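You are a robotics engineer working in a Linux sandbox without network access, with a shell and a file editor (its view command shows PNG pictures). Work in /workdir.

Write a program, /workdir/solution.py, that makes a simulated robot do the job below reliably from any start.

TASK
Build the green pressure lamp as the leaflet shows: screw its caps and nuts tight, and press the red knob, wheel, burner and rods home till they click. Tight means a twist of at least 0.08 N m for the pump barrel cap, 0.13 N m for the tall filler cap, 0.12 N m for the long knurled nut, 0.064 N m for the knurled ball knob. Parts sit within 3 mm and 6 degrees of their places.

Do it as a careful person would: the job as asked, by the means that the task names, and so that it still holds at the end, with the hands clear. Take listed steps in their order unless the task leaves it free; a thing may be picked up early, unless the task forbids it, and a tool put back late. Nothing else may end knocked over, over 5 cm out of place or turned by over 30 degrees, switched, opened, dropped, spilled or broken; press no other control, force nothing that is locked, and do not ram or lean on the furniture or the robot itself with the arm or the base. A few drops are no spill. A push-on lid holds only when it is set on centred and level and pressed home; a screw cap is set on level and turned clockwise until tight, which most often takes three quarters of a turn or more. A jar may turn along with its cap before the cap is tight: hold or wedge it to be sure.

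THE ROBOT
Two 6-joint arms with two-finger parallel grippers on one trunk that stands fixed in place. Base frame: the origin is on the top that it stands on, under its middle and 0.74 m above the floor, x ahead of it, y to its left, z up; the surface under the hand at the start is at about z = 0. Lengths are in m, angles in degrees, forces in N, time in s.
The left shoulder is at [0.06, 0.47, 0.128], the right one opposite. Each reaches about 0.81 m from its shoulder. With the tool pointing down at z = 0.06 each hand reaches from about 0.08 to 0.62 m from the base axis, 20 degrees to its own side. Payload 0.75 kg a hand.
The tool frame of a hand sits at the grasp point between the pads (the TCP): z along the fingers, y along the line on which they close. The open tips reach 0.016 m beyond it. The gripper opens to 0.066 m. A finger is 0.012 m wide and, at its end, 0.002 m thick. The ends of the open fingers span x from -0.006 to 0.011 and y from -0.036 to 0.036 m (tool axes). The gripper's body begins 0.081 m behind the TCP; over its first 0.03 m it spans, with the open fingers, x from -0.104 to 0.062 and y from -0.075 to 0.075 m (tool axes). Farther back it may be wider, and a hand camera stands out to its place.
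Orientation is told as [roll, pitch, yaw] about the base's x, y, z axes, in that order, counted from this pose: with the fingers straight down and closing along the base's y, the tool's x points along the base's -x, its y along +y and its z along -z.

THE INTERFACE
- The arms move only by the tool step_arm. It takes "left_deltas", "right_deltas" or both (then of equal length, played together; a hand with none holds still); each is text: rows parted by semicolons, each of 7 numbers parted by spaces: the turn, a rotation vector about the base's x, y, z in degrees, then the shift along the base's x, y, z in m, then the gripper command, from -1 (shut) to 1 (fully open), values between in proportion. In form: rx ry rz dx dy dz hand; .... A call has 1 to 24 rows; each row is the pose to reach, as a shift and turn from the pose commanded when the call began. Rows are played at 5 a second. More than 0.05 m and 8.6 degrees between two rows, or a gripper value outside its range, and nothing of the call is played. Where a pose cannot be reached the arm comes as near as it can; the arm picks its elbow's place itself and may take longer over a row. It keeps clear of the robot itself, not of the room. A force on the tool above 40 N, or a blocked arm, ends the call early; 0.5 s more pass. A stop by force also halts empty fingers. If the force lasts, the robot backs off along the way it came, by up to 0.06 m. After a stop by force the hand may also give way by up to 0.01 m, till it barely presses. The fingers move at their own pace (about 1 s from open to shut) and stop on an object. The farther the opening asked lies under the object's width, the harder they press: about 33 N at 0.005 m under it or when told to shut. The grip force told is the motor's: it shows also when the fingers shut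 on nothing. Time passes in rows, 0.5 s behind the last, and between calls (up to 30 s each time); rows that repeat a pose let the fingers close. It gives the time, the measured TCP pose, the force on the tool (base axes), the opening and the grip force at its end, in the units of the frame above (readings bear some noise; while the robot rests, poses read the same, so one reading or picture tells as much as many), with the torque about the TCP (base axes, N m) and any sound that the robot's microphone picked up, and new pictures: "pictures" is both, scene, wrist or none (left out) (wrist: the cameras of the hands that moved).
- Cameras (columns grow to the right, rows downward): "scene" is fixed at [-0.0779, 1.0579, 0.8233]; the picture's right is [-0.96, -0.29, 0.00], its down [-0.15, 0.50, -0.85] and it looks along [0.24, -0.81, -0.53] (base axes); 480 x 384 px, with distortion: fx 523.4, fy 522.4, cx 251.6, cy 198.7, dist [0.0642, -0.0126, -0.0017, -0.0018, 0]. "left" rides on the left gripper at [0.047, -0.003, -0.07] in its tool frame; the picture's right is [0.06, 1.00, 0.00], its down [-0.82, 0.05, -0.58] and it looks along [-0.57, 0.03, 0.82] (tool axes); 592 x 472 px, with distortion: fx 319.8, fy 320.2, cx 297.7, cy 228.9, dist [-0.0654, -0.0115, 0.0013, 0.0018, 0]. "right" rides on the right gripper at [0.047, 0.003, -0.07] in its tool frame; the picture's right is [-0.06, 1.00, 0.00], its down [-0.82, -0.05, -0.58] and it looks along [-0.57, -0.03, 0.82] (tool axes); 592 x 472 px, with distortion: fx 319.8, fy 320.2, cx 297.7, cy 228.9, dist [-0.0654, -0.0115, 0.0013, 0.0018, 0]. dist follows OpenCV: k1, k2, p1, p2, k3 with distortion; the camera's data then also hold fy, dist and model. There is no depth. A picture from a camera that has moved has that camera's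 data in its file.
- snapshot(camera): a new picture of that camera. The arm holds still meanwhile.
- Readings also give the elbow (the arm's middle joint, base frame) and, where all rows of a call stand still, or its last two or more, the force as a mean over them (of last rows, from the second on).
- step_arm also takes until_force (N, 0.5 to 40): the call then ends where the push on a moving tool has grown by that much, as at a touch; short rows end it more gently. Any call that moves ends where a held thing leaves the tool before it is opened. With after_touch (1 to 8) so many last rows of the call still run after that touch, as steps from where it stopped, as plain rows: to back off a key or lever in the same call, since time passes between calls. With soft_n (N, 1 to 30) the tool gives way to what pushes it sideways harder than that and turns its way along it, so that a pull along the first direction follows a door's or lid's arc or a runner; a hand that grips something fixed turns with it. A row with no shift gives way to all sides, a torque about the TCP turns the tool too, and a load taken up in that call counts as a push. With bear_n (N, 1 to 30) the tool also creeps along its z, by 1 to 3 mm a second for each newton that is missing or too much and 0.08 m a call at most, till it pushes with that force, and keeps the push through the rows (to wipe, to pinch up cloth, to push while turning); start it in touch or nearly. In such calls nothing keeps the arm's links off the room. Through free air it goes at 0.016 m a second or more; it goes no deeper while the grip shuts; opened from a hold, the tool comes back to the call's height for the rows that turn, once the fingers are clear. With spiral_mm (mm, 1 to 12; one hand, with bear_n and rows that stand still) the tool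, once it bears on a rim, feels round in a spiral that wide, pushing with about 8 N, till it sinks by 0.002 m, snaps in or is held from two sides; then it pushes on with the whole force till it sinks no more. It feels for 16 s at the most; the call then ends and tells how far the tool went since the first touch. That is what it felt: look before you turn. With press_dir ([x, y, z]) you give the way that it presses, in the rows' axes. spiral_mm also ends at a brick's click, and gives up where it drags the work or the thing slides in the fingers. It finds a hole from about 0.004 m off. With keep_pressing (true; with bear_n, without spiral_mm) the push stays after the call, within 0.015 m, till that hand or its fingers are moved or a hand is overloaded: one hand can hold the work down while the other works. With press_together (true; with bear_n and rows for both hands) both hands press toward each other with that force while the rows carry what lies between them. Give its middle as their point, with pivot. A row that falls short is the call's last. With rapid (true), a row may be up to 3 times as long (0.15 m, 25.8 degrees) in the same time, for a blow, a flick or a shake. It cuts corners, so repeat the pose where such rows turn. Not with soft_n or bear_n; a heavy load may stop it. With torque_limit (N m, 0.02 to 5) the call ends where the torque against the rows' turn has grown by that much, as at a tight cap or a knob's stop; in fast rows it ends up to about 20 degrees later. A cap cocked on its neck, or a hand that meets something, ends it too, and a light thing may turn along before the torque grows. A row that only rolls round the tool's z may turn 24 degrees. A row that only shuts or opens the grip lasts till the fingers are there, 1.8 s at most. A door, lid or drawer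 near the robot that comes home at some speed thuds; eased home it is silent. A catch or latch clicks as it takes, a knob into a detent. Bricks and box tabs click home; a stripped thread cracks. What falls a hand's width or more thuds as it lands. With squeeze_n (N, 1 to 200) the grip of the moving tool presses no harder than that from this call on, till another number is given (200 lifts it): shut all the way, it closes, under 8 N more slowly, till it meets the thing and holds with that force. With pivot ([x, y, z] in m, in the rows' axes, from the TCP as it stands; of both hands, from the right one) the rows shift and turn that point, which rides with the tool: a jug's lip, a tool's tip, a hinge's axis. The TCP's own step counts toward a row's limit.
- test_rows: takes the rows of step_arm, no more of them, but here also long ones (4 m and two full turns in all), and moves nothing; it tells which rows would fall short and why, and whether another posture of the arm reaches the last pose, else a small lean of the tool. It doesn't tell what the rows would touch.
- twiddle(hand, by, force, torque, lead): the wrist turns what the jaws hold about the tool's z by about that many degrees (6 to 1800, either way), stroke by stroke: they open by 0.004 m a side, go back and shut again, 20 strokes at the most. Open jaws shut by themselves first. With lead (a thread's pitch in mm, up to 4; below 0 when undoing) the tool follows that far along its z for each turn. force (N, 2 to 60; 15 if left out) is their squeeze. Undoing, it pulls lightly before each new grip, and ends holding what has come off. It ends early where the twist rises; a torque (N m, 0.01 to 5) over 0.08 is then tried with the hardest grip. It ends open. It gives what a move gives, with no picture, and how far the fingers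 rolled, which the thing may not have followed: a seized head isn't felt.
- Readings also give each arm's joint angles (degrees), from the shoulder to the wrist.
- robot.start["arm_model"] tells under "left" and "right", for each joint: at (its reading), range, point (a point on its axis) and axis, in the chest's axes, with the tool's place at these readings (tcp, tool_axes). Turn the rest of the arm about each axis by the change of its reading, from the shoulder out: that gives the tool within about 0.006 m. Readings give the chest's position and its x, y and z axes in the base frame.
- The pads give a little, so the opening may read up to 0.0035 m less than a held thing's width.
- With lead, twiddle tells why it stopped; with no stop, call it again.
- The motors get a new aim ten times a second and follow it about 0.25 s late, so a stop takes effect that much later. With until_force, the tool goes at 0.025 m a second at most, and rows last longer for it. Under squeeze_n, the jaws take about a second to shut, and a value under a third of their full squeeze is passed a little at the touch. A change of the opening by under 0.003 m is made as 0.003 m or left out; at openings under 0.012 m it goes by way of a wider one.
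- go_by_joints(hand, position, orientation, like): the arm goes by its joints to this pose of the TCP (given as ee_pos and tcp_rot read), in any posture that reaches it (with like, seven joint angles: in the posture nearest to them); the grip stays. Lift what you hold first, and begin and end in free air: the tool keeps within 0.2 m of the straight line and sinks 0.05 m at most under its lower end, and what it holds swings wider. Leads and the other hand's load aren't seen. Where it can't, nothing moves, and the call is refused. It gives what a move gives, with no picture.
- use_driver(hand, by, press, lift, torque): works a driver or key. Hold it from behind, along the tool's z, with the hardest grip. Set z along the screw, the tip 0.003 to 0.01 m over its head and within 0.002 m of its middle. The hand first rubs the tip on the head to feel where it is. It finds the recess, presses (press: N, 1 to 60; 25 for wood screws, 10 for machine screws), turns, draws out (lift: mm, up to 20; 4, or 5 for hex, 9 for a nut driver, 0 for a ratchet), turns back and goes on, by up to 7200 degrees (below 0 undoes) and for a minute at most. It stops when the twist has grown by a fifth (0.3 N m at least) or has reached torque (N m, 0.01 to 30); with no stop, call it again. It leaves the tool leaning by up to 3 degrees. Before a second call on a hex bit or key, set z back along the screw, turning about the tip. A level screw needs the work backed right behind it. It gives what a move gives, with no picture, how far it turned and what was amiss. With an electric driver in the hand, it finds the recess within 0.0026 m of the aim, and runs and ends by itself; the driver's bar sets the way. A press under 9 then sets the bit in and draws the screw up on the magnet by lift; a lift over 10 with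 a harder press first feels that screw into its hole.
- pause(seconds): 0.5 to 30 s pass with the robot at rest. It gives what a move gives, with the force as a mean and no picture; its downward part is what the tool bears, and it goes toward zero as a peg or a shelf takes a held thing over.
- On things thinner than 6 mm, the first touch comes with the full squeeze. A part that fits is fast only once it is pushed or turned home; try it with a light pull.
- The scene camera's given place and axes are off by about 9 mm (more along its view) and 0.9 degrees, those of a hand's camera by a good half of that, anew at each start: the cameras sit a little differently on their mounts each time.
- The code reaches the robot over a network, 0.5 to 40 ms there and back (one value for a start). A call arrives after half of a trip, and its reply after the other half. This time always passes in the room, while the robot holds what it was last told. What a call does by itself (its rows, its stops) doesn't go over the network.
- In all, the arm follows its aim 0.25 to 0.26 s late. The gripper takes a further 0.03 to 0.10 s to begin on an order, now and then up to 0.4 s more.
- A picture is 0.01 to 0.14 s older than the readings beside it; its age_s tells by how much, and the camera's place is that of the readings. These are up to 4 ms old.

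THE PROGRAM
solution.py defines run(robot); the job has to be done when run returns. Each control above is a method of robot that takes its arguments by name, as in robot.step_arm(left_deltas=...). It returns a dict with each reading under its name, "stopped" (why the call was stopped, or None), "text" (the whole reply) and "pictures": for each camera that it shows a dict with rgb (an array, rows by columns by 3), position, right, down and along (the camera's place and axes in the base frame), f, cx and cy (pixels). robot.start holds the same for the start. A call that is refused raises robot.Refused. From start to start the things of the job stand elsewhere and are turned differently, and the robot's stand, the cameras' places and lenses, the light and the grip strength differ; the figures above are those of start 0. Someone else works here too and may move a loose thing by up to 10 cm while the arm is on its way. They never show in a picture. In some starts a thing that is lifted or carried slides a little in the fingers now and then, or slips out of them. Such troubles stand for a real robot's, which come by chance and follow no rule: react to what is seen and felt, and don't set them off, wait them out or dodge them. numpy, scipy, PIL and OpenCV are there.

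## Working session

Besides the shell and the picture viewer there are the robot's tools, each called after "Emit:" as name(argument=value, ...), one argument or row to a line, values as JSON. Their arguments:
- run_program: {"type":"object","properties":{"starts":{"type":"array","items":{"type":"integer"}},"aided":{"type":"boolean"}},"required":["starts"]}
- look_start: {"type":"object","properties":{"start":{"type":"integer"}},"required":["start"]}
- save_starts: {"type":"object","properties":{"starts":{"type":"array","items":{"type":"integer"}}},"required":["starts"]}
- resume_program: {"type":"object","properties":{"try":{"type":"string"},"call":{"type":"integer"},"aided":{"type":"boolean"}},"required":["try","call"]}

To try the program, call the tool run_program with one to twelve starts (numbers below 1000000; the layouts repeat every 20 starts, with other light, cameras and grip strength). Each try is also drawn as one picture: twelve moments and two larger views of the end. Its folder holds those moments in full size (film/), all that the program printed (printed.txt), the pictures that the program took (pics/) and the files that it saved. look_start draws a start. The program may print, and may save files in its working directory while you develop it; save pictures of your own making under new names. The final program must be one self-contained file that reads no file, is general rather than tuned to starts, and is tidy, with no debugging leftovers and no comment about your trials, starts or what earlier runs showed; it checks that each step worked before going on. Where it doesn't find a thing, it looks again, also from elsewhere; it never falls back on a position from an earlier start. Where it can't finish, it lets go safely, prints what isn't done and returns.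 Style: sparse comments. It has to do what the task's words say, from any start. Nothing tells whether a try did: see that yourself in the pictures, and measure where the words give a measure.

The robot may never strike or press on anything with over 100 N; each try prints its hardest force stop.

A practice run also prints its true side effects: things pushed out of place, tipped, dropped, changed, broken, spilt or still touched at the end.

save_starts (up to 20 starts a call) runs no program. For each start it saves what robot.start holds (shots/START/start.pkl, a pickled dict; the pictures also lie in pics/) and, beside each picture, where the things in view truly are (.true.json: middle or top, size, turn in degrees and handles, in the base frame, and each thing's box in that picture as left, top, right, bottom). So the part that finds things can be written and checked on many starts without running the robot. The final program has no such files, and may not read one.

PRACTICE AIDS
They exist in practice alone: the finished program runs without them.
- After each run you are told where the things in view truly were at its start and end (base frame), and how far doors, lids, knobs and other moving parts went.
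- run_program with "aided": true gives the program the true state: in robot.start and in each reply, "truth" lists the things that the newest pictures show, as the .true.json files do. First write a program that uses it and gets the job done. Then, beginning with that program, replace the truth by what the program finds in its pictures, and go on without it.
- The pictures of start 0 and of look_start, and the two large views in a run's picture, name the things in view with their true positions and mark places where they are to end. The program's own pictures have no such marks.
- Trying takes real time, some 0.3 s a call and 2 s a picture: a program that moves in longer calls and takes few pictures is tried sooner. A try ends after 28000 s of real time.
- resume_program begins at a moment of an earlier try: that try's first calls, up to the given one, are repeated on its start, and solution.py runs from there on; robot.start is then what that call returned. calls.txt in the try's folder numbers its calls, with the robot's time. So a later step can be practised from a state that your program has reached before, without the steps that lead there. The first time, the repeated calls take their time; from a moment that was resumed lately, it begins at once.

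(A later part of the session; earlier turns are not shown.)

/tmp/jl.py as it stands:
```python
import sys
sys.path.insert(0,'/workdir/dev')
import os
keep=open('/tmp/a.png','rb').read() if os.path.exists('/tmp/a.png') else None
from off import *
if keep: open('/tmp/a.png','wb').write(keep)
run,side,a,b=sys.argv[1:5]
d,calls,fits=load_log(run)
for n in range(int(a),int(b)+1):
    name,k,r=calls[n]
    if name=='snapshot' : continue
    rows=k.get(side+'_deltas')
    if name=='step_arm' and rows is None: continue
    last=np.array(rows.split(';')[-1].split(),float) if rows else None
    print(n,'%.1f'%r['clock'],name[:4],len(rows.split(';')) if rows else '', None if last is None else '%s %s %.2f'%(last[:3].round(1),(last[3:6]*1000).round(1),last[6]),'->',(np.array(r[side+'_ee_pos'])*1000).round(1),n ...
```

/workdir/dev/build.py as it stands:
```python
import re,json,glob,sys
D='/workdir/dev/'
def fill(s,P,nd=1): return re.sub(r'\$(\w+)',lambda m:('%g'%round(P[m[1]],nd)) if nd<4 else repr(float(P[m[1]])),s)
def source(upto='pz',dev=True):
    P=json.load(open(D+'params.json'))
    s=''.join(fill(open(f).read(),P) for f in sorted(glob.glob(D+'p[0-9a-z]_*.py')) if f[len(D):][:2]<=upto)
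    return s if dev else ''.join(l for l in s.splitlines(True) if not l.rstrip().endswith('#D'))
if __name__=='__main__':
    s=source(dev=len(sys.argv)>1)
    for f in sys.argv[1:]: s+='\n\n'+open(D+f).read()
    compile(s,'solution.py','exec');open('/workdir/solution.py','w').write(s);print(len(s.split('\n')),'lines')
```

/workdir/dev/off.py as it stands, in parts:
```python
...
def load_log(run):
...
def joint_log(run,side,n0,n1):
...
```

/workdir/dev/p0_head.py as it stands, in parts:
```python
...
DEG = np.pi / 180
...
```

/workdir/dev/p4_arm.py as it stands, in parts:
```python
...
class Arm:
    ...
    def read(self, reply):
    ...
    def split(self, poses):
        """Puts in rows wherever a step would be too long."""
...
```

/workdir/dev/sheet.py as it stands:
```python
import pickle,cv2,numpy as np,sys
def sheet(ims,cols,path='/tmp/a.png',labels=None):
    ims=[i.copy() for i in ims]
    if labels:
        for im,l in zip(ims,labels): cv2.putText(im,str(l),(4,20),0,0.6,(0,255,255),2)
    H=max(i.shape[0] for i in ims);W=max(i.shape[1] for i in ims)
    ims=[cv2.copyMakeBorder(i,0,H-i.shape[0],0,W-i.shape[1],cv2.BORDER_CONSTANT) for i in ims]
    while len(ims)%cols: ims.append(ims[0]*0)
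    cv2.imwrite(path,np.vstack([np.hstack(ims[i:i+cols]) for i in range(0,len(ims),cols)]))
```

```bash
cd /workdir/dev; export OMP_NUM_THREADS=1; python /tmp/jl.py 017_start71 right 2445 2458 | cut -c1-200; python /tmp/jl.py 017_start71 right 2066 2099 | cut -c1-200; R=017 /tmp/seg 71 ball | grep -v " fit " | awk -F/ '$1>=2066 && $1<=2099' | cut -c1-170
```

```text
2445 2340.2 step 1 [ 0.3  0.6 -1.3] [0. 0. 0.] -1.00 -> [306.6 -24.6 301.5] [60.9 13.1 63.   0.4 76.6 27.4] [-0.3  2.1 -0.1] op 24.7 
2446 2340.9 step 1 [ 0.  -0.3  0.3] [ 1.1  0.1 -1.1] -1.00 -> [306.6 -24.6 301.5] [60.9 13.1 63.   0.4 76.6 27.4] [3.  4.8 4.1] op 24.7 
2447 2341.9 step 1 [0. 0. 0.] [0. 0. 0.] -0.06 -> [306.9 -24.7 300. ] [60.8 13.1 63.3  0.4 76.3 27.7] [-1.8 -2.5 -4.7] op 30.7 
2450 2346.1 step 3 [-11.8 -22.   44.5] [0. 0. 0.] -0.06 -> [306.9 -24.8 300.7] [ 60.8  13.   63.2   0.5  76.3 -22.8] [3.5 6.6 4.3] op 30.7 
2451 2346.8 step 1 [-0.7  0.   0.9] [-3.7 -0.  -1. ] -0.06 -> [306.6 -24.7 300.7] [ 60.8  13.   63.3   0.7  76.3 -23.8] [3.3 5.7 2.7] op 30.7 
2452 2347.6 step 1 [-0.1  0.5 -0.7] [-1.2 -0.4 -0.5] -0.06 -> [304.6 -25.  299.5] [ 60.9  13.   63.4   0.7  76.6 -23.6] [3.9 7.2 3.1] op 30.7 
2453 2348.3 step 1 [ 0.5 -0.5 -0.4] [2.1 1.2 1.2] -0.06 -> [304.7 -25.2 299.4] [ 61.1  13.   63.4   0.2  76.6 -23. ] [2.1 2.1 1.1] op 30.7 
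2454 2349.0 step 1 [-0.1  0.3 -0.3] [ 1.  -1.4 -1.8] -0.06 -> [305.5 -25.2 297. ] [ 61.   13.   63.9   0.2  76.2 -23.1] [3.9 7.  4.1] op 30.7 
2455 2350.0 step 1 [0. 0. 0.] [0. 0. 0.] -1.00 -> [306.  -25.1 295.5] [ 61.   12.9  64.2   0.3  75.8 -22.7] [3.  4.1 1.9] op 23.5 
2456 2350.8 step 1 [ 0.3  0.6 -1.3] [0. 0. 0.] -1.00 -> [305.8 -25.5 295.6] [ 60.9  12.9  64.2   0.3  76.  -21.6] [ 4.4  6.7 -0.7] op 23.5 
2457 2351.5 step 1 [ 0.3  0.6 -1.3] [0. 0. 0.] -1.00 -> [305.7 -25.6 295.5] [ 60.9  12.9  64.2   0.3  76.  -20. ] [-0.2  0.2 -1. ] op 23.3 
2458 2352.3 step 1 [ 0.3  0.6 -1.3] [0. 0. 0.] -1.00 -> [305.6 -26.  295.8] [ 60.9  12.9  64.2   0.3  76.1 -18.4] [-0.6 -2.3 -2.8] op 23.3 
2066 1996.9 step 1 [-0.2 -0.5  0.5] [-0.4  0.1 -1.1] -1.00 -> [306.5 -24.3 303.4] [60.2 16.7 56.3  2.1 83.6 16.3] [1.5 2.2 0.5] op 25.0 
2067 1998.1 step 1 [0. 0. 0.] [0. 0. 0.] -0.06 -> [306.5 -24.3 303.5] [60.2 16.6 56.3  2.1 83.6 16.3] [2.  2.8 1.8] op 31.0 
2070 2000.0 step 3 [ -8.2 -17.7  40.5] [0. 0. 0.] -0.06 -> [306.7 -23.8 303.6] [ 60.2  16.6  56.4   2.1  83.3 -28.6] [1.9 3.  1.5] op 31.0 
2071 2000.8 step 1 [ 0.3  1.4 -0.3] [ 0.7 -2.  -0.5] -0.06 -> [307.1 -24.3 303.2] [ 59.7  16.6  56.5   3.2  83.3 -29. ] [3.4 5.9 5.1] op 31.0 
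2072 2001.5 step 1 [ 0.2  0.5 -0. ] [-0.3 -0.1 -0. ] -0.06 -> [306.3 -24.8 302.5] [ 59.6  16.6  56.5   3.9  83.6 -29. ] [-0.1  3.7  1. ] op 31.0 
2073 2002.2 step 1 [ 0.6 -0.4 -0.1] [1.5 1.9 1.1] -0.06 -> [307.  -24.6 302.8] [ 59.4  16.6  56.6   4.   83.4 -28.9] [-0.2 -0.3 -1.7] op 31.0 
2074 2003.0 step 1 [-0.2  0.1  0.1] [-1.4 -0.  -1.2] -0.06 -> [307.3 -24.1 299.9] [ 59.5  16.6  57.1   3.9  83.  -28.8] [3.9 7.8 5.2] op 31.0 
2075 2004.1 step 1 [0. 0. 0.] [0. 0. 0.] -1.00 -> [307.2 -24.2 299.6] [ 59.5  16.6  57.2   3.8  83.  -28.8] [2.8 4.2 1.3] op 24.0 
2076 2005.4 step 4 [  7.2  18.3 -40.5] [0. 0. 0.] -1.00 -> [306.6 -24.2 298.7] [59.6 16.4 57.6  3.8 82.7 15.5] [0.4 1.4 1.1] op 23.8 
2077 2006.2 step 1 [-0.3 -0.3  0.5] [-0.4  0.4 -4.1] -1.00 -> [306.5 -23.9 298.6] [59.6 16.4 57.6  3.7 82.6 15.7] [4.  5.8 2.6] op 23.8 
2078 2007.1 step 1 [0. 0. 0.] [0. 0. 0.] -0.06 -> [307.  -23.9 298.3] [59.6 16.4 57.7  3.6 82.5 15.7] [3.3 5.1 4.2] op 30.7 
2081 2008.8 step 3 [ -7.3 -18.1  40.5] [0. 0. 0.] -0.06 -> [307.2 -22.9 298.3] [ 59.6  16.4  57.8   3.6  82.2 -28.7] [2.2 4.5 2.4] op 30.7 
2082 2009.8 step 2 [ 0.1 -0.4 -0. ] [-0.1 -2.1  8.4] -0.06 -> [306.4 -25.  301.9] [ 59.6  16.4  57.    3.6  83.2 -29.4] [-3.  -2.9 -5.4] op 30.7 
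2083 2010.5 step 1 [ 0.4  0.1 -0.6] [0.3 0.4 2.3] -0.06 -> [306.3 -25.1 303.5] [ 59.6  16.4  56.7   3.6  83.4 -29.1] [ 0.7  2.8 -0.1] op 30.7 
2084 2011.2 step 1 [ 0.8 -0.3 -0.2] [1.3 2.2 1.6] -0.06 -> [306.9 -24.3 304.9] [ 59.6  16.3  56.6   3.6  83.1 -28.8] [-2.4 -3.1 -4.7] op 30.7 
2085 2012.0 step 1 [-0.7  0.4  0.2] [-1.2 -0.8 -6.1] -0.06 -> [307.9 -23.1 305.3] [ 59.6  16.3  56.6   3.5  82.7 -28.8] [3.2 5.1 2.8] op 30.7 
2086 2013.3 step 1 [0. 0. 0.] [0. 0. 0.] -1.00 -> [307.1 -22.9 305.2] [ 59.7  16.3  56.7   3.6  82.7 -28.8] [1.5 5.8 3.7] op 24.5 
2087 2015.4 step 4 [  7.6  18.4 -40.3] [0. 0. 0.] -1.00 -> [307.9 -23.7 304.5] [59.6 16.2 57.   3.4 82.5 15.5] [1.2 4.1 0.6] op 25.0 
2088 2016.2 step 1 [ 0.1 -0.6  0.5] [ 1.   0.6 -0.4] -1.00 -> [308.  -23.7 304.5] [59.6 16.2 57.   3.4 82.5 15.6] [3.9 6.2 5.8] op 25.0 
2089 2017.4 step 1 [0. 0. 0.] [0. 0. 0.] -0.06 -> [308.1 -23.  303.2] [59.6 16.2 57.2  3.4 82.1 15.6] [2.4 3.1 2.4] op 31.0 
2092 2019.1 step 3 [ -7.9 -18.6  40.2] [0. 0. 0.] -0.06 -> [308.9 -22.7 301.5] [ 59.6  16.2  57.6   3.3  81.7 -28.9] [4.6 8.2 5.8] op 31.0 
2093 2019.8 step 1 [-0.1  0.5  0.2] [-3.  -1.7  5.1] -0.06 -> [305.6 -24.9 305.4] [ 59.6  16.2  56.8   3.7  83.2 -29.4] [-3.  -3.4 -4.8] op 31.0 
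2094 2020.6 step 1 [ 0.8 -0.3 -0.4] [3.7 0.9 1.3] -0.06 -> [307.  -23.7 306.9] [ 59.5  16.2  56.7   3.9  82.7 -29.5] [0.6 2.8 0.1] op 31.0 
2095 2021.3 step 1 [-0.8  0.4  0. ] [-1.3 -2.5 -1.4] -0.06 -> [307.  -25.  308.6] [ 59.4  16.1  56.3   3.9  83.3 -29.6] [-0.4 -1.8 -3. ] op 31.0 
2096 2022.0 step 1 [ 0.3 -0.3  0.2] [-0.3  2.  -1. ] -0.06 -> [307.3 -25.1 308.8] [ 59.4  16.1  56.3   3.9  83.3 -29.6] [-0.1 -1.  -0.2] op 31.0 
2097 2023.2 step 1 [0. 0. 0.] [0. 0. 0.] -1.00 -> [306.5 -24.6 309.1] [ 59.6  16.1  56.3   3.8  83.3 -29.6] [-0.3  0.6 -0.2] op 24.0 
2098 2025.3 step 4 [  7.6  18.8 -40.2] [0. 0. 0.] -1.00 -> [307.6 -24.9 308.6] [59.5 16.1 56.4  3.7 83.1 14.8] [3.1 3.9 3.6] op 24.7 
2099 2026.0 step 1 [-0.1 -0.5  0.5] [0.6 0.1 0. ] -1.00 -> [307.6 -24.9 308.6] [59.5 16.  56.6  3.7 82.8 14.9] [4.4 6.8 7.9] op 24.7 
2069/1998    observe ball True (2.4 5.7 277.6|1.1 2.1 -56.1) local (-0.9 0.2 265.5|1.0 2.0 -45.6)
2069/1998    stroke False borne 0.02 (-0.9 0.2 265.5|1.0 2.0 -45.6) tank (2.5 5.3 12.1|-0.0 0.2 -10.5) []
2070/2000      turn True 0.0 -0.1 [  3.     5.75 289.15] [1.9 3.  1.5] twist -0.04 lag -0.34 op 31.0 []
2070/2000      creep [-0.26 -0.53  0.75  0.23  1.46  0.05] [-0.5   0.    0.    1.22  0.17  0.  ] [-0. -0. -0. -0. -0. -0.] [1.9 3.  1.5]
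2071/2001      creep [-0.44 -0.14  1.2  -0.15  0.62 -0.16] [-0.18  0.    0.    0.51  0.09  0.  ] [-1. -0. -0.  1.  1. -0.] [3.4 5.9 5.1]
2072/2002      creep [ 0.53  0.33  1.87 -0.19 -0.08 -0.14] [-0.03  0.    0.    0.   -0.17  0.  ] [-1. -0. -0.  1.  1. -0.] [-0.1  3.7  1. ]
2075/2004    gripped opening 24.0 [2.8 4.2 1.3]
2076/2005      turn True 45.0 44.3 [  2.09   5.58 284.26] [0.4 1.4 1.1] twist 0.06 lag 0.62 op 23.8 []
2080/2007    observe ball True (2.5 5.7 277.5|0.7 2.0 -56.0) local (-1.0 0.1 265.4|0.6 1.9 -45.5)
2080/2007    stroke False borne 0.03 (-1.0 0.1 265.4|0.6 1.9 -45.5) tank (2.6 5.4 12.1|-0.0 0.2 -10.6) []
2081/2009      turn True 0.0 0.1 [  3.22   6.67 283.81] [2.2 4.5 2.4] twist -0.04 lag -0.71 op 30.7 []
2081/2009      creep [-0.39 -1.41  5.96 -0.84  0.32  0.22] [ 0.    0.   -1.14 -0.11  1.09  0.  ] [-0. -0. -0. -0. -0. -0.] [2.2 4.5 2.4]
2082/2010      creep [ 0.38  0.67  2.31 -0.5   0.45 -0.43] [ 0.    0.   -0.36  0.    0.    0.42] [-0. -0. -1. -1.  1. -0.] [-3.  -2.9 -5.4]
2083/2010      creep [ 0.45  0.75  0.71 -0.62  0.42 -0.15] [ 0.    0.   -0.05  0.   -0.22  0.17] [-0. -0. -1. -1.  1.  1.] [ 0.7  2.8 -0.1]
2086/2013    gripped opening 24.5 [1.5 5.8 3.7]
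2087/2015      turn True 45.0 44.3 [  3.69   6.22 290.04] [1.2 4.1 0.6] twist 0.06 lag 0.73 op 25.0 []
2091/2017    observe ball True (2.5 5.6 277.5|0.4 2.2 -55.9) local (-1.1 -0.0 265.4|0.3 2.1 -45.5)
2091/2017    stroke False borne 0.03 (-1.1 -0.0 265.4|0.3 2.1 -45.5) tank (2.8 5.4 12.1|-0.0 0.2 -10.4) []
2092/2019      turn True 0.0 -0.1 [  5.26   7.1  287.09] [4.6 8.2 5.8] twist -0.03 lag -0.52 op 31.0 []
2092/2019      creep [-2.35 -1.83  2.65 -1.58  1.4   0.28] [ 0.    0.   -0.63  0.3   1.19  0.  ] [-0. -0. -0. -0. -0. -0.] [4.6 8.2 5.8]
2093/2020      creep [ 1.03  0.45 -0.03 -1.19  0.92 -0.34] [-0.14  0.    0.    0.16 -0.24  0.  ] [-0. -0. -1.  1.  1. -0.] [-3.  -3.4 -4.8]
2094/2021      creep [-0.37 -0.91 -1.49 -1.79  1.1  -0.34] [-0.02  0.    0.    0.    0.32  0.  ] [-1. -0. -1.  1. -1. -0.] [0.6 2.8 0.1]
2097/2023    gripped opening 24.0 [-0.3  0.6 -0.2]
2098/2025      turn True 45.0 44.4 [  3.47   5.11 294.15] [3.1 3.9 3.6] twist 0.06 lag 0.67 op 24.7 []
```

```bash
cd /workdir/dev; sed -n 79,120p off.py; cat p5_world.py
```

```text
def joint_log(run,side,n0,n1):
    d,calls,fits=load_log(run)
    rb=Fake(calls[0][2]);w=World(rb);a=getattr(w,side);cmd=None;D=[]
    for n in range(1,n1+1):
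        name,k,r=calls[n]
        if name=='snapshot': continue
        if name=='go_by_joints' and k['hand']==side: cmd=shifted(read_pose(k['position'],k['orientation']),-a.shoulder)
        elif k.get(side+'_deltas') and cmd is not None:
            R=np.array(k[side+'_deltas'].split(';')[-1].split(),float);cmd=nudge(cmd,np.r_[R[3:6],R[:3]*DEG])
        else: continue
        a.read(r)
        if cmd is not None and n>=n0:
            T,J=jacobian(a.q);D.append(np.r_[n,(angles(cmd)-a.q)/DEG,J.T@np.r_[a.force,a.moment],a.force,a.reading[2,3]*1e3,a.q/DEG,r[side+'_grip_force']])
    return np.array(D)
def snaps(run,a,b,side=None):
    d,calls,fits=load_log(run)
    return [n for n in calls if a<=n<=b and calls[n][0]=='snapshot' and (side is None or calls[n][1]['camera'][0]==side)]


# ---------------------------------------------------------------- the filter

RANDOM = np.random.default_rng(1)


def explore(J, offsets, merit, S, reach):
    """The pose change that best matches the edges, by rounds of ever finer random trials."""
    k = RANDOM.permutation(len(J))[:260]
    J, s, inverse = J[k], np.arange(-reach - 4, reach + 5), np.linalg.inv(S)
    trials = RANDOM.normal(size=(150 * reach, len(S))) @ np.linalg.cholesky(S).T
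    trials[0] = 0
    for width in np.geomspace(max(reach / 7, 1.5), 1.0, 3 + reach // 8):
        table = (merit[k, None] * np.exp(-0.5 * ((s[:, None] - offsets[k, None]) / width) ** 2)).max(2)
        table[:, [0, -1]] = table.mean(1, keepdims=True) / 2
        table = np.log(1 + table / (table.mean(1, keepdims=True) + 0.1))
        at = np.clip(trials @ J.T + reach + 4.5, 0, len(s) - 1).astype(int)
        score = table[np.arange(len(k)), at].sum(1) * min(0.5, 50 / len(k))
        score -= 0.5 * (trials @ inverse * trials).sum(1)
        best = trials[np.argsort(-score)[:40]]
        scatter = np.linalg.cholesky(np.linalg.inv(4 * inverse + J.T @ J / len(k) / (0.6 * width) ** 2))
        trials = np.r_[best, np.repeat(best, 20, 0) + RANDOM.normal(size=(800, len(S))) @ scatter.T]
    return best[0]


def match(J, offsets, merit, S, z0, d):
    """Draws the change d to the nearest edges; z0 is how far the prior's middle lies behind."""
    for sigma in np.geomspace(1.4, 0.6, 7):
        w = merit * np.exp(-0.5 * ((offsets - (J @ d)[:, None]) / sigma) ** 2)
        w = w / (w.sum(1, keepdims=True) + 0.15)
        H = (J.T * w.sum(1)) @ J / (2 * sigma) ** 2
        pull = np.linalg.solve(np.eye(len(S)) + H @ S, J.T @ (w * offsets).sum(1) / (2 * sigma) ** 2 + H @ z0)
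        d = S @ pull - z0
    return d, pull, H, w.sum(1)


class World:
    """Both arms' errors and all parts' poses, in one Kalman filter that is fed with edges."""

    def __init__(self, robot):
        self.robot, self.members, self.P, self.sounds = robot, [], np.zeros((0, 0)), []
        self.troubles = Trouble, robot.Refused, ValueError, np.linalg.LinAlgError
        self.last_seen, self.fixed, self.setbacks = {}, set(), 0
        self.arms = [Arm(self, side, robot.start) for side in ('left', 'right')]
        self.left, self.right = self.arms
        self.left.other, self.right.other = self.right, self.left
        for arm in self.arms:
            arm.correct(arm.errors, np.r_[-0.335, 0.055, np.zeros(28)])
            self.enrol(arm, arm.UNKNOWN)
        self.loosen(50, 1.5)
        self.board = Thing('board', SHAPES['board'])
        self.kit = {name: Thing(name, SHAPES[name.rstrip(' 1234')]) for name in ('tank', *PARTS)}
        self.things = {'board': self.board}

    def call(self, control, **arguments):
        reply = self.listen(getattr(self.robot, control)(**arguments))
        for arm in self.arms:
            arm.read(reply)
            keep, k = np.exp(-arm.travel / 0.6), np.arange(len(self.P))[arm.slot][arm.DRIFT]
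            self.P[k] *= keep
            self.P[:, k] *= keep
            self.P[np.ix_(k, k)] += (1 - keep ** 2) * arm.WANDER
            arm.correct(np.r_[arm.errors[:-6], keep * arm.errors[-6:]], 0)
        return reply

    def listen(self, reply):
        self.sounds += re.findall(r'snap|click|pop', ' '.join(re.findall(r'(?m)^heard.*', reply['text'])))
        return reply

    def popped(self):
        return self.sounds[-1:] == ['pop']

    def clicked(self):
        return bool(self.sounds) and not self.popped()

    def enrol(self, member, cov):
        member.slot = slice(len(self.P), len(self.P) + len(cov))
        self.members.append(member)
        self.P = block_diag(self.P, cov)

    def loosen(self, shift, turn):
        """Allows for the board having slid."""
        A = np.zeros((len(self.P), 6))
        for arm in self.arms:
            A[arm.slot][arm.BASE] = lever(-arm.base[:3, 3])
        self.P += A @ spread([shift, shift, 0], [0, 0, turn]) @ A.T

    def put(self, name, local, cov, parent=None):
        """Enters a part afresh."""
        thing = self.things[name] = self.kit[name]
        if thing.slot is None:
            self.enrol(thing, cov)
        thing.local, thing.parent = local, parent
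        self.P[thing.slot], self.P[:, thing.slot] = 0, 0
        self.P[thing.slot, thing.slot] = cov
        return thing

    def lose(self, thing):
        thing.local, thing.parent = thing.T, None
        self.last_seen[thing.name] = self.things.pop(thing.name, thing).T

    def update(self, H, miss, noise):
        gain = self.P @ H.T @ np.linalg.inv(H @ self.P @ H.T + noise)
        for member in self.members:
            member.correct(member.state(), (gain @ miss)[member.slot])
        self.P = self.P - gain @ H @ self.P

    def blur(self, thing, cov):
        self.P[thing.slot, thing.slot] += cov

    def jostle(self, shift):
        """Allows for the tank having turned and slid between its cleats, its parts on it, and the board with it."""
        tank, *parts = self.stack(self.things['tank'])
        self.blur(tank, spread([shift, shift, 0], [0, 0, shift]))
        for part in parts:
            self.blur(part, spread(0, [0, 0, 0.4 * shift * (len(part.shapes) > 1)]))
        self.loosen(0.3 * shift, 0.05 * shift)

    def save(self):
        return self.P.copy(), [member.state() for member in self.members]

    def load(self, saved):
        self.P = saved[0].copy()
        for member, state in zip(self.members, saved[1]):
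            member.correct(state, np.zeros(len(self.P))[member.slot])

    def scene(self, eye):
        return [*self.things.values(), *self.left.fingers, *self.right.fingers, *eye.other.bulk(eye.other.q, 0)[2:]]

    def snap(self, arm):
        reply = self.listen(self.robot.snapshot(camera=arm.side))
        arm.view = view = View(reply['pictures'][arm.side], arm.camera(), arm.wood)
        view.arm, view.placed = arm, True
        return view

    def stamp(self, view):
        """Notes where the camera and the hands are now thought to have been for the picture."""
        arm, other = view.arm, view.arm.other
        view.T, view.hands = arm.camera(), arm.bulk(arm.q, arm.opening)[:2] + other.bulk(other.q, other.opening)

    def stack(self, host):
        """A thing with all that stands firm on it."""
        return [host] + [t for t in self.things.values() if t.parent is host and t.firm]

    def register(self, view, things=None, need=0.43):
        """Fits the picture to what stands firm, with growing allowance for a shoved lamp and for the arm's errors."""
        things = things or [t for t in self.things.values() if t.firm]
        best = before = self.save()
        most = 0.85 * need
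        for shove, doubt in ((0, 0), (6, 0), (1, 0.1), (2, 0.2), (4, 0.4), (4, 0.4), (7, 0.7)):
            self.load(before)
            self.P[view.arm.slot, view.arm.slot] += doubt ** 2 * view.arm.UNKNOWN
            self.loosen(20 * doubt, 2 * doubt)
            self.jostle(shove)
            if shove and not doubt:
                self.fit([view], self.stack(self.things['tank']))
            share = self.fit([view], things, few=40 * (shove > 0)) - (0.1 * need + 0.1 * doubt) * (shove > 0)
            if share > most:
                best, most = self.save(), share
            if most > need or shove and best is not before:
                break
        self.load(best)
        self.stamp(view)
        return best is not before

    def fit(self, views, things, need=0.0, floor=spread(0.1, 0.1), few=0):
        """Fits the things' edges to the pictures. Returns the share that matched, counting few more that did not;
        under need, nothing changes."""
        n, before = len(self.P), self.save()
        dx, share = np.zeros(n), 0.0
        for turn in range(4):
            blocks, A, seen = [], [], []
            for view in views:
                view.T, eye = view.arm.camera(), view.arm.camera_sway(n)
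                edges = Edges(view, things, self.scene(view.arm), 6.0 if len(things) > 2 else 4.0)
                seen += [(view, edges)] * (len(edges.P) > 0)
                for i in np.unique(edges.owner):
                    P, g = edges.P[edges.owner == i], edges.push[edges.owner == i]
                    blocks.append(np.c_[g, np.cross(P - P.mean(0), g)])
                    A.append(lever(-P.mean(0)) @ (things[i].sway(n) - eye))
            if sum(len(block) for block in blocks) < 12:
                share = 0.0
                break
            J, A = block_diag(*blocks), np.vstack(A)
            S, z0 = A @ self.P @ A.T + np.kron(np.eye(len(blocks)), floor), A @ dx
            if turn == 0:
                doubt = np.percentile(np.sqrt(((J @ S) * J).sum(1)), 90)
            reach = int(np.clip(2.5 * doubt + 2.5, 3, 45))
            offsets, merit = (np.vstack(v) for v in zip(*[crossings(*pair, reach, 3 if reach < 10 else 6) for pair in seen]))
            d = np.zeros(len(S))
            if doubt > 1.3:
                near = np.linalg.inv(np.linalg.inv(S) + (turn > 0) * J.T @ J / len(J) / (0.5 * doubt) ** 2)
                d = explore(J, offsets, merit, near, reach)
            d, pull, H, hits = match(J, offsets, merit, S, z0, d)
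            dx, share = self.P @ A.T @ pull, hits.sum() / (len(hits) + few)
            for member, state in zip(self.members, before[1]):
                member.correct(state, dx[member.slot])
            doubt = min(doubt, np.percentile(np.abs(J @ d), 90)) / 4
            if doubt < 0.5:
                break
        if share <= need:
            self.load(before)
        else:
            K = self.P @ A.T
            self.P = self.P - K @ np.linalg.solve(np.eye(len(S)) + H @ S, H @ K.T)
            self.P = (self.P + self.P.T) / 2
        for view in views:
            self.stamp(view)
        self.count = [len(edges.P) for _, edges in seen]  #D
        return share
```

```bash
cd /workdir/dev; export OMP_NUM_THREADS=1; cat > /tmp/v.py <<'E'
from off import *
for run,a,b in (('017_start71',2060,2460),('017_start73',2020,2400),('017_start67',1990,2400),('017_start82',1910,2300)):
    D=joint_log(run,'right',a,b)
    print(run,len(D))
    for j in range(6):
        x,y=D[:,1+j],D[:,7+j]
        k=np.polyfit(y,x,1); res=x-np.polyval(k,y); k2=np.polyfit(x,y,1)
        print('  J%d lead %.2f±%.2f tau %.2f±%.2f | lead=%.2f%+.2f*tau res %.2f | K=%.0f Nm/rad zero at %.2f noise %.2f'%(j+1,x.mean(),x.std(),y.mean(),y.std(),k[1],k[0],res.std(),-k2[0]/DEG,-k2[1]/k2[0],(y-np.polyval(k2,x)).std()))
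E
PYTHONPATH=$PYTHONPATH:. python /tmp/v.py
```

```text
017_start71 341
  J1 lead -0.00±0.10 tau 0.01±0.34 | lead=-0.00-0.09*tau res 0.10 | K=56 Nm/rad zero at 0.01 noise 0.32
  J2 lead -1.54±0.33 tau -0.15±1.13 | lead=-1.53+0.07*tau res 0.32 | K=-48 Nm/rad zero at -1.36 noise 1.10
  J3 lead -0.27±0.37 tau -0.79±1.73 | lead=-0.35-0.10*tau res 0.32 | K=131 Nm/rad zero at -0.61 noise 1.52
  J4 lead 0.04±0.14 tau -0.03±0.15 | lead=0.03-0.41*tau res 0.13 | K=27 Nm/rad zero at -0.03 noise 0.14
  J5 lead -0.17±0.29 tau -0.61±1.05 | lead=-0.15+0.04*tau res 0.29 | K=-28 Nm/rad zero at 1.09 noise 1.04
  J6 lead 0.19±0.38 tau -0.03±0.06 | lead=0.02-5.04*tau res 0.26 | K=6 Nm/rad zero at -0.11 noise 0.04
017_start73 321
  J1 lead -0.02±0.13 tau 0.17±0.36 | lead=0.01-0.18*tau res 0.12 | K=78 Nm/rad zero at 0.10 noise 0.32
  J2 lead -1.52±0.31 tau -0.17±1.15 | lead=-1.51+0.03*tau res 0.30 | K=-23 Nm/rad zero at -1.08 noise 1.14
  J3 lead -0.22±0.28 tau -0.82±1.73 | lead=-0.27-0.06*tau res 0.26 | K=138 Nm/rad zero at -0.55 noise 1.59
  J4 lead 0.03±0.17 tau -0.01±0.15 | lead=0.03-0.39*tau res 0.16 | K=17 Nm/rad zero at -0.00 noise 0.14
  J5 lead -0.20±0.23 tau -0.61±1.04 | lead=-0.22-0.04*tau res 0.23 | K=46 Nm/rad zero at -0.96 noise 1.03
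  J6 lead 0.26±0.38 tau -0.04±0.06 | lead=0.10-4.69*tau res 0.25 | K=7 Nm/rad zero at -0.03 noise 0.04
017_start67 333
  J1 lead -0.01±0.08 tau -0.09±0.28 | lead=-0.02-0.10*tau res 0.07 | K=84 Nm/rad zero at -0.07 noise 0.26
  J2 lead -1.31±0.11 tau 0.08±0.62 | lead=-1.31+0.02*tau res 0.11 | K=-39 Nm/rad zero at -1.42 noise 0.62
  J3 lead -0.27±0.14 tau -0.37±1.06 | lead=-0.27-0.01*tau res 0.14 | K=27 Nm/rad zero at -1.07 noise 1.06
  J4 lead 0.10±0.11 tau -0.05±0.14 | lead=0.09-0.20*tau res 0.11 | K=19 Nm/rad zero at -0.05 noise 0.14
  J5 lead -0.12±0.21 tau -0.35±0.64 | lead=-0.17-0.13*tau res 0.19 | K=72 Nm/rad zero at -0.40 noise 0.58
  J6 lead -0.03±0.32 tau -0.01±0.03 | lead=-0.06-4.08*tau res 0.30 | K=2 Nm/rad zero at -0.22 noise 0.03
017_start82 333
  J1 lead 0.04±0.09 tau -0.06±0.30 | lead=0.03-0.05*tau res 0.09 | K=36 Nm/rad zero at -0.06 noise 0.30
  J2 lead -1.40±0.24 tau -0.14±0.99 | lead=-1.40+0.00*tau res 0.24 | K=-0 Nm/rad zero at 19.92 noise 0.99
  J3 lead -0.29±0.25 tau -0.52±1.47 | lead=-0.32-0.06*tau res 0.24 | K=115 Nm/rad zero at -0.55 noise 1.38
  J4 lead 0.04±0.16 tau -0.08±0.15 | lead=0.01-0.44*tau res 0.15 | K=22 Nm/rad zero at -0.18 noise 0.14
  J5 lead -0.16±0.23 tau -0.39±0.93 | lead=-0.18-0.05*tau res 0.22 | K=44 Nm/rad zero at -0.68 noise 0.91
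  J6 lead 0.23±0.37 tau -0.04±0.06 | lead=0.04-5.01*tau res 0.23 | K=7 Nm/rad zero at -0.08 noise 0.04
```

```bash
cd /workdir/dev; export OMP_NUM_THREADS=1; cat > /tmp/v.py <<'E'
from off import *
import re
for run in ('015_start42','015_start43','015_start53','015_start54','016_start56','016_start58','016_start59','016_start61','016_start69','017_start71'):
    d,calls,fits=load_log(run); L=open(d+'/out.txt').read().split('\n')
    for n,(a,k,r) in calls.items():
        if n and re.search(r'heard.*pop',r.get('text','')):
            step=[l for l in L if 'STEP' in l and int(l.split('/')[0])<=n][-1]
            print(run,n,step)
            for m in range(n-4,n+1):
                a,k,r=calls[m]
                if a=='snapshot': continue
                s='right' if 'right_deltas' in k else 'left'
                rows=k.get(s+'_deltas','').split(';'); t=[l for l in L if l.startswith('%d/'%m) and 'turn' in l]
                print('    ',m,s[0],len(rows),rows[-1].strip()[:60],'op %.1f gf %.0f'%(r[s+'_opening']*1e3,r[s+'_grip_force']),r[s+'_force'],t[0][20:110] if t else '')
            print('    ',[l for l in L if ' stroke ' in l and int(l.split('/')[0])<=n][-1][:110])
E
PYTHONPATH=$PYTHONPATH:. python /tmp/v.py | cut -c1-230
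```

```text
015_start42 2091 1737/1763 STEP ball
     2087 r 1 0.000 0.000 0.000 0.00000 0.00000 0.00000 -1.0000 op 22.9 gf 33 [9.0, 8.6, 3.5] 
     2088 r 18 1.597 3.776 -63.091 -0.00327 0.01139 -0.01499 -1.0000 op 22.9 gf 33 [-4.5, -10.4, -0.5] True 64.0 63.6 [  2.24   4.94 280.95] [ -4.5 -10.4  -0.5] twist 0.01 op 22.9 []
     2089 r 5 0.205 0.177 -10.942 -0.00085 0.00132 -0.00027 -1.0000 op 22.9 gf 33 [-4.9, -10.2, -0.4] True 75.0 75.0 [  2.04   4.95 280.86] [ -4.9 -10.2  -0.4] twist 0.04 op 22.9 []
     2090 r 1 1.054 0.259 0.189 0.00035 -0.00303 0.00400 -1.0000 op 22.9 gf 33 [-4.8, -5.1, 4.4] 
     2091 r 1 0.000 0.000 0.000 0.00000 0.00000 0.00000 -0.0606 op 30.7 gf 0 [0.9, 1.7, 2.0] 
     2082/2247    stroke False borne 0.00 (0.3 -0.7 259.9|1.1 -0.3 -105.5) tank (0.7 5.1 12.1|-0.0 0.1 -5.5)Traceback (most recent call last):
  File "/tmp/v.py", line 7, in <module>
    step=[l for l in L if 'STEP' in l and int(l.split('/')[0])<=n][-1]
                                          ~~~^^^^^^^^^^^^^^^^^
ValueError: invalid literal for int() with base 10: '    ok = build_in(world, STEP[n])'
```

```bash
cd /workdir/dev; export OMP_NUM_THREADS=1; sed -i "s/L=open(d+'\/out.txt').read().split('\\\\n')/L=[l for l in open(d+'\/out.txt').read().split('\\\\n') if re.match(r'\\\\d+\/',l)]/; s/print('    ',\[l for l in L if ' stroke ' in l and int(l.split('\/')\[0\])<=n\]\[-1\]\[:110\])/print('    ',(['']+[l for l in L if ' stroke ' in l and int(l.split('\/')[0])<=n])[-1][:110])/" /tmp/v.py; PYTHONPATH=$PYTHONPATH:. python /tmp/v.py | cut -c1-210 | sed 's/0.00000/0/g' | tail -n +8
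```

```text
015_start43 1650 1574/1642 STEP globe
     1646 r 8 0.881 0.332 1.209 -0.01080 0.00986 -0.00856 -1.0000 op 6.4 gf 34 [16.3, -19.5, 24.2] 
     1647 r 2 1.656 -4.776 -5.176 0.03486 -0.03335 0.03582 -1.0000 op 5.9 gf 32 [-2.2, -7.6, 1.6] 
     1648 r 1 0.000 0.000 0.000 0 0 0 -0.6394 op 11.7 gf 14 [-0.4, -3.7, 0.6] 
     1649 l 1 1.200 1.477 0.155 0.00192 0.00129 -0.01524 1.0000 op 65.6 gf 0 [2.1, -1.6, 1.7] 
     1650 r 15 3.358 42.465 -71.166 -0.13356 -0.02478 -0.09087 1.0000 op 65.1 gf 0 [5.0, 4.8, 19.0] 
     1046/1085    stroke True borne 0.21 (-26.5 0.8 115.4|-1.1 -1.9 -61.0) tank (-4.8 -1.8 12.4|-0.0 0.2 -24.0)
015_start43 1652 1574/1642 STEP globe
     1648 r 1 0.000 0.000 0.000 0 0 0 -0.6394 op 11.7 gf 14 [-0.4, -3.7, 0.6] 
     1649 l 1 1.200 1.477 0.155 0.00192 0.00129 -0.01524 1.0000 op 65.6 gf 0 [2.1, -1.6, 1.7] 
     1650 r 15 3.358 42.465 -71.166 -0.13356 -0.02478 -0.09087 1.0000 op 65.1 gf 0 [5.0, 4.8, 19.0] 
     1652 r 21 3.546 -31.435 116.205 0.13191 -0.05499 -0.07473 1.0000 op 58.3 gf 0 [-1.9, -0.9, 3.0] 
     1046/1085    stroke True borne 0.21 (-26.5 0.8 115.4|-1.1 -1.9 -61.0) tank (-4.8 -1.8 12.4|-0.0 0.2 -24.0)
015_start43 1658 1574/1642 STEP globe
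     1655 r 8 -4.770 0.361 -33.384 -0.06891 -0.00829 -0.04264 1.0000 op 58.5 gf 0 [5.4, 2.0, 33.6] 
     1656 l 1  op 66.0 gf 0 [0.5, 0.7, 3.0] 
     1658 r 10 8.910 26.252 -39.881 -0.05947 0.02000 -0.06242 1.0000 op 62.3 gf 0 [-2.4, -2.8, -0.2] 
     1046/1085    stroke True borne 0.21 (-26.5 0.8 115.4|-1.1 -1.9 -61.0) tank (-4.8 -1.8 12.4|-0.0 0.2 -24.0)
015_start43 1670 1574/1642 STEP globe
     1667 r 15 -0.863 34.265 -74.361 0.13683 0.05042 -0.02806 1.0000 op 62.9 gf 0 [-13.4, -10.3, 17.3] 
     1668 l 1  op 66.0 gf 0 [2.7, -5.8, 1.1] 
     1670 r 24 -29.475 -59.677 130.752 0.03939 -0.03385 -0.03477 1.0000 op 59.6 gf 0 [-1.7, 10.4, 22.4] 
     1046/1085    stroke True borne 0.21 (-26.5 0.8 115.4|-1.1 -1.9 -61.0) tank (-4.8 -1.8 12.4|-0.0 0.2 -24.0)
015_start53 1615 1539/1592 STEP ring
     1611 l 1 -0.185 -0.236 -0.127 0.00057 -0.00017 -0.00254 -1.0000 op 2.2 gf 33 [3.0, -5.0, 8.2] 
     1612 l 1 -0.069 -0.280 -0.085 0.00049 -0.00006 -0.00255 -1.0000 op 2.2 gf 33 [1.4, -4.3, 8.4] 
     1613 l 1 -0.016 -0.025 0.248 0.00054 0.00004 -0.00233 -1.0000 op 2.2 gf 33 [1.9, -5.5, 10.1] 
     1614 l 1 -1.247 0.092 -0.828 -0.00381 -0.00190 0.01148 -1.0000 op 2.2 gf 34 [3.4, -5.0, 3.2] 
     1615 l 1 0.000 0.000 0.000 0 0 0 -0.7545 op 8.6 gf 0 [3.5, -6.6, 2.8] 
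     961/997    stroke True borne 0.21 (-26.7 0.0 114.3|-0.5 -1.8 -72.8) tank (-2.4 -2.3 12.2|-0.0 0.2 -6.4)
015_start54 1989 1737/1701 STEP ball
     1985 r 1 -0.098 -0.363 -1.615 -0.00009 -0.00020 0.00060 -1.0000 op 22.8 gf 33 [6.9, 3.6, 5.4] True 9.1 9.2 [ -5.5   -1.38 280.09] [6.9 3.6 5.4] twist 0.03 op 22.8 []
     1986 r 1 0.234 -0.206 -1.338 -0.00006 -0.00044 0.00041 -1.0000 op 22.8 gf 33 [6.9, 2.6, 4.1] True 10.6 10.9 [ -5.22  -1.54 280.05] [6.9 2.6 4.1] twist 0.05 op 22.8 []
     1987 r 1 0.044 -0.065 -1.175 -0.00029 -0.00019 0.00039 -1.0000 op 22.8 gf 34 [7.9, 5.4, 5.6] True 12.1 12.0 [ -5.36  -1.62 280.1 ] [7.9 5.4 5.6] twist 0.01 op 22.8 []
     1988 r 18 3.179 1.558 -62.490 -0.00488 0.00790 0.00415 -1.0000 op 22.8 gf 33 [-2.9, -7.5, -7.6] True 76.1 75.9 [ -8.32  -0.8  281.09] [-2.9 -7.5 -7.6] twist -0.05 op 22.8 []
     1989 r 10 1.107 0.588 -28.680 -0.00121 0.00327 -0.00019 -1.0000 op 22.8 gf 34 [-3.2, -9.7, -6.3] True 105.0 104.3 [ -7.    -0.63 290.61] [-3.2 -9.7 -6.3] twist -0.01 op 22.8 []
     1976/2039    stroke False borne 0.02 (0.1 -0.1 259.7|2.1 -1.0 -104.5) tank (-6.1 -1.3 12.2|-0.0 0.2 -6.3)
016_start56 2178 1739/1648 STEP ball
     2174 r 1 0.265 0.475 -1.398 0 0 0 -1.0000 op 23.9 gf 6 [1.8, 2.5, -0.6] True 70.2 69.4 [ -5.68  -1.49 280.66] [ 1.8  2.5 -0.6] twist 0.08 lag 0.88 op 23.9 []
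     2175 r 1 0.265 0.475 -1.398 0 0 0 -1.0000 op 24.3 gf 7 [-0.7, -1.5, 0.3] True 71.7 70.8 [ -5.59  -1.5  280.64] [-0.7 -1.5  0.3] twist 0.16 lag 0.97 op 24.3 []
     2176 r 1 0.265 0.475 -1.398 0 0 0 -1.0000 op 24.3 gf 7 [-2.6, -6.7, -1.4] True 73.2 71.9 [ -5.73  -1.82 280.79] [-2.6 -6.7 -1.4] twist 0.24 lag 1.38 op 24.3 []
     2177 r 1 1.128 -1.245 1.278 -0.00130 -0.00272 0.01352 -1.0000 op 24.3 gf 6 [-1.4, 1.1, -3.0] 
     2178 r 1 0.000 0.000 0.000 0 0 0 -0.0606 op 31.2 gf 0 [-1.5, 0.5, -2.2] 
     2166/2112    stroke False borne 0.00 (-0.1 0.1 262.2|0.1 2.8 -75.9) tank (-5.5 -1.0 12.3|-0.0 0.1 -12.4)
016_start58 2226 1730/1684 STEP ball
     2222 r 5 12.659 18.087 -55.791 0 0 0 -1.0000 op 23.9 gf 9 [2.9, 3.2, 3.6] True 60.0 59.1 [ -7.57   0.25 280.69] [2.9 3.2 3.6] twist 0.12 lag 0.88 op 23.9 []
     2223 r 1 0.316 0.452 -1.395 0 0 0 -1.0000 op 23.9 gf 8 [-0.8, -2.5, -2.0] True 61.5 60.5 [ -7.6    0.24 280.68] [-0.8 -2.5 -2. ] twist 0.17 lag 0.99 op 23.9 []
     2224 r 1 0.316 0.452 -1.395 0 0 0 -1.0000 op 23.9 gf 8 [-1.3, -4.3, -2.4] True 63.0 61.9 [ -7.7    0.2  280.72] [-1.3 -4.3 -2.4] twist 0.19 lag 1.08 op 23.9 []
     2225 r 1 -0.548 -0.458 0.963 -0.00048 -0.00040 -0.00041 -1.0000 op 23.9 gf 9 [0.4, -1.3, 0.3] 
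     2226 r 1 0.000 0.000 0.000 0 0 0 -0.0606 op 30.7 gf 0 [-0.5, -2.0, 0.1] 
     2215/2112    stroke False borne 0.02 (-0.2 1.0 262.0|0.0 0.5 -91.1) tank (-7.1 -0.6 12.3|-0.0 0.1 -9.5)
016_start59 2205 1700/1606 STEP ball
     2201 r 1 0.208 0.458 -1.413 0 0 0 -1.0000 op 23.7 gf 12 [0.3, 0.6, 0.0] True 58.2 57.4 [ -4.75   0.08 280.2 ] [0.3 0.6 0. ] twist 0.11 lag 0.80 op 23.7 []
     2202 r 1 0.208 0.458 -1.413 0 0 0 -1.0000 op 23.8 gf 13 [-1.9, -2.1, -0.2] True 59.7 58.4 [ -4.64   0.1  280.23] [-1.9 -2.1 -0.2] twist 0.18 lag 1.31 op 23.8 []
     2203 r 1 0.208 0.458 -1.413 0 0 0 -1.0000 op 23.8 gf 12 [-2.2, -2.2, -0.5] True 61.2 59.8 [ -4.44   0.09 280.33] [-2.2 -2.2 -0.5] twist 0.23 lag 1.36 op 23.8 []
     2204 r 1 1.089 -1.626 1.384 -0.00162 -0.00195 0.01298 -1.0000 op 23.8 gf 13 [-1.8, -3.5, -7.7] 
     2205 r 1 0.000 0.000 0.000 0 0 0 -0.0606 op 30.8 gf 0 [0.4, 1.3, -1.4] 
     2193/2043    stroke False borne 0.03 (-0.3 1.2 261.2|1.0 0.1 -14.4) tank (-3.4 -0.4 12.1|0.0 0.1 -4.8)
016_start61 2060 1754/1680 STEP ball
     2056 r 5 14.361 23.071 -53.493 0 0 0 -1.0000 op 24.1 gf 7 [2.4, 4.9, 0.1] True 60.0 59.1 [  0.45  -3.47 281.79] [2.4 4.9 0.1] twist 0.09 lag 0.86 op 24.1 []
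     2057 r 1 0.359 0.577 -1.337 0 0 0 -1.0000 op 24.1 gf 7 [0.9, 1.4, 0.2] True 61.5 60.5 [  0.35  -3.88 281.81] [0.9 1.4 0.2] twist 0.13 lag 0.96 op 24.1 []
     2058 r 1 0.359 0.577 -1.337 0 0 0 -1.0000 op 24.3 gf 7 [-1.7, -1.1, -0.6] True 63.0 61.4 [  0.47  -3.74 281.83] [-1.7 -1.1 -0.6] twist 0.24 lag 1.54 op 24.3 []
     2059 r 1 -0.541 -0.481 1.387 -0.00023 -0.00043 -0.00061 -1.0000 op 24.1 gf 6 [0.3, 1.3, -0.8] 
     2060 r 1 0.000 0.000 0.000 0 0 0 -0.0606 op 31.2 gf 0 [-1.0, -0.3, -0.8] 
     2050/1957    stroke False borne 0.01 (0.9 1.2 263.3|1.2 -0.3 -15.4) tank (-0.5 -4.5 12.3|-0.0 0.1 -18.5)
016_start69 2168 1876/1883 STEP ball
     2164 r 1 0.225 -0.021 0.191 -0.00061 0.00013 0.00046 0.0000 op 31.4 gf 0 [3.4, 5.0, 2.7] 
     2165 r 1 0.235 -0.027 0.189 -0.00062 0.00012 0.00055 0.0000 op 31.4 gf 0 [5.4, 9.3, 7.1] 
     2166 r 1 -0.716 0.861 -1.559 0.00407 0.00337 -0.01110 0.0000 op 31.4 gf 0 [1.2, 1.0, 3.7] 
     2167 r 1 0.000 0.000 0.000 0 0 0 -1.0000 op 25.2 gf 6 [0.8, 2.7, 7.4] 
     2168 r 5 13.594 23.668 -53.432 0 0 0 -1.0000 op 24.2 gf 9 [1.0, 2.1, 2.6] False 52.9 52.9 [  1.47   5.8  282.36] [1.  2.1 2.6] twist -0.13 lag -0.04 op 24.2 []
     2143/2139    stroke True borne 0.18 (-0.6 0.4 263.8|-2.6 0.5 -92.7) tank (0.7 3.6 12.3|0.0 0.1 -5.4)
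017_start71 2464 1988/1917 STEP ball
     2460 r 1 0.344 0.638 -1.313 0 0 0 -1.0000 op 23.0 gf 15 [0.7, 1.0, 0.4] True 7.5 7.3 [  2.34   3.97 281.61] [0.7 1.  0.4] twist -0.07 lag 0.16 op 23.0 []
     2461 r 3 8.608 15.946 -32.831 0 0 0 -1.0000 op 23.5 gf 17 [2.2, 4.9, 0.0] True 45.0 43.8 [  1.6    4.02 281.62] [2.2 4.9 0. ] twist 0.16 lag 1.18 op 23.5 []
     2462 r 1 0.344 0.638 -1.313 0 0 0 -1.0000 op 23.8 gf 18 [0.8, 2.3, -0.2] True 46.5 45.3 [  1.49   4.04 281.53] [ 0.8  2.3 -0.2] twist 0.21 lag 1.18 op 23.8 []
     2463 r 1 -0.478 -0.379 0.748 0.00051 -0.00072 -0.00353 -1.0000 op 23.8 gf 18 [3.9, 9.2, 10.7] 
     2464 r 1 0.000 0.000 0.000 0 0 0 -0.0606 op 30.7 gf 0 [0.8, 2.1, 0.9] 
     2449/2342    stroke False borne 0.11 (-0.7 -0.2 262.3|0.9 1.1 -45.5) tank (1.7 5.3 12.1|-0.0 0.2 -14.8) []
```

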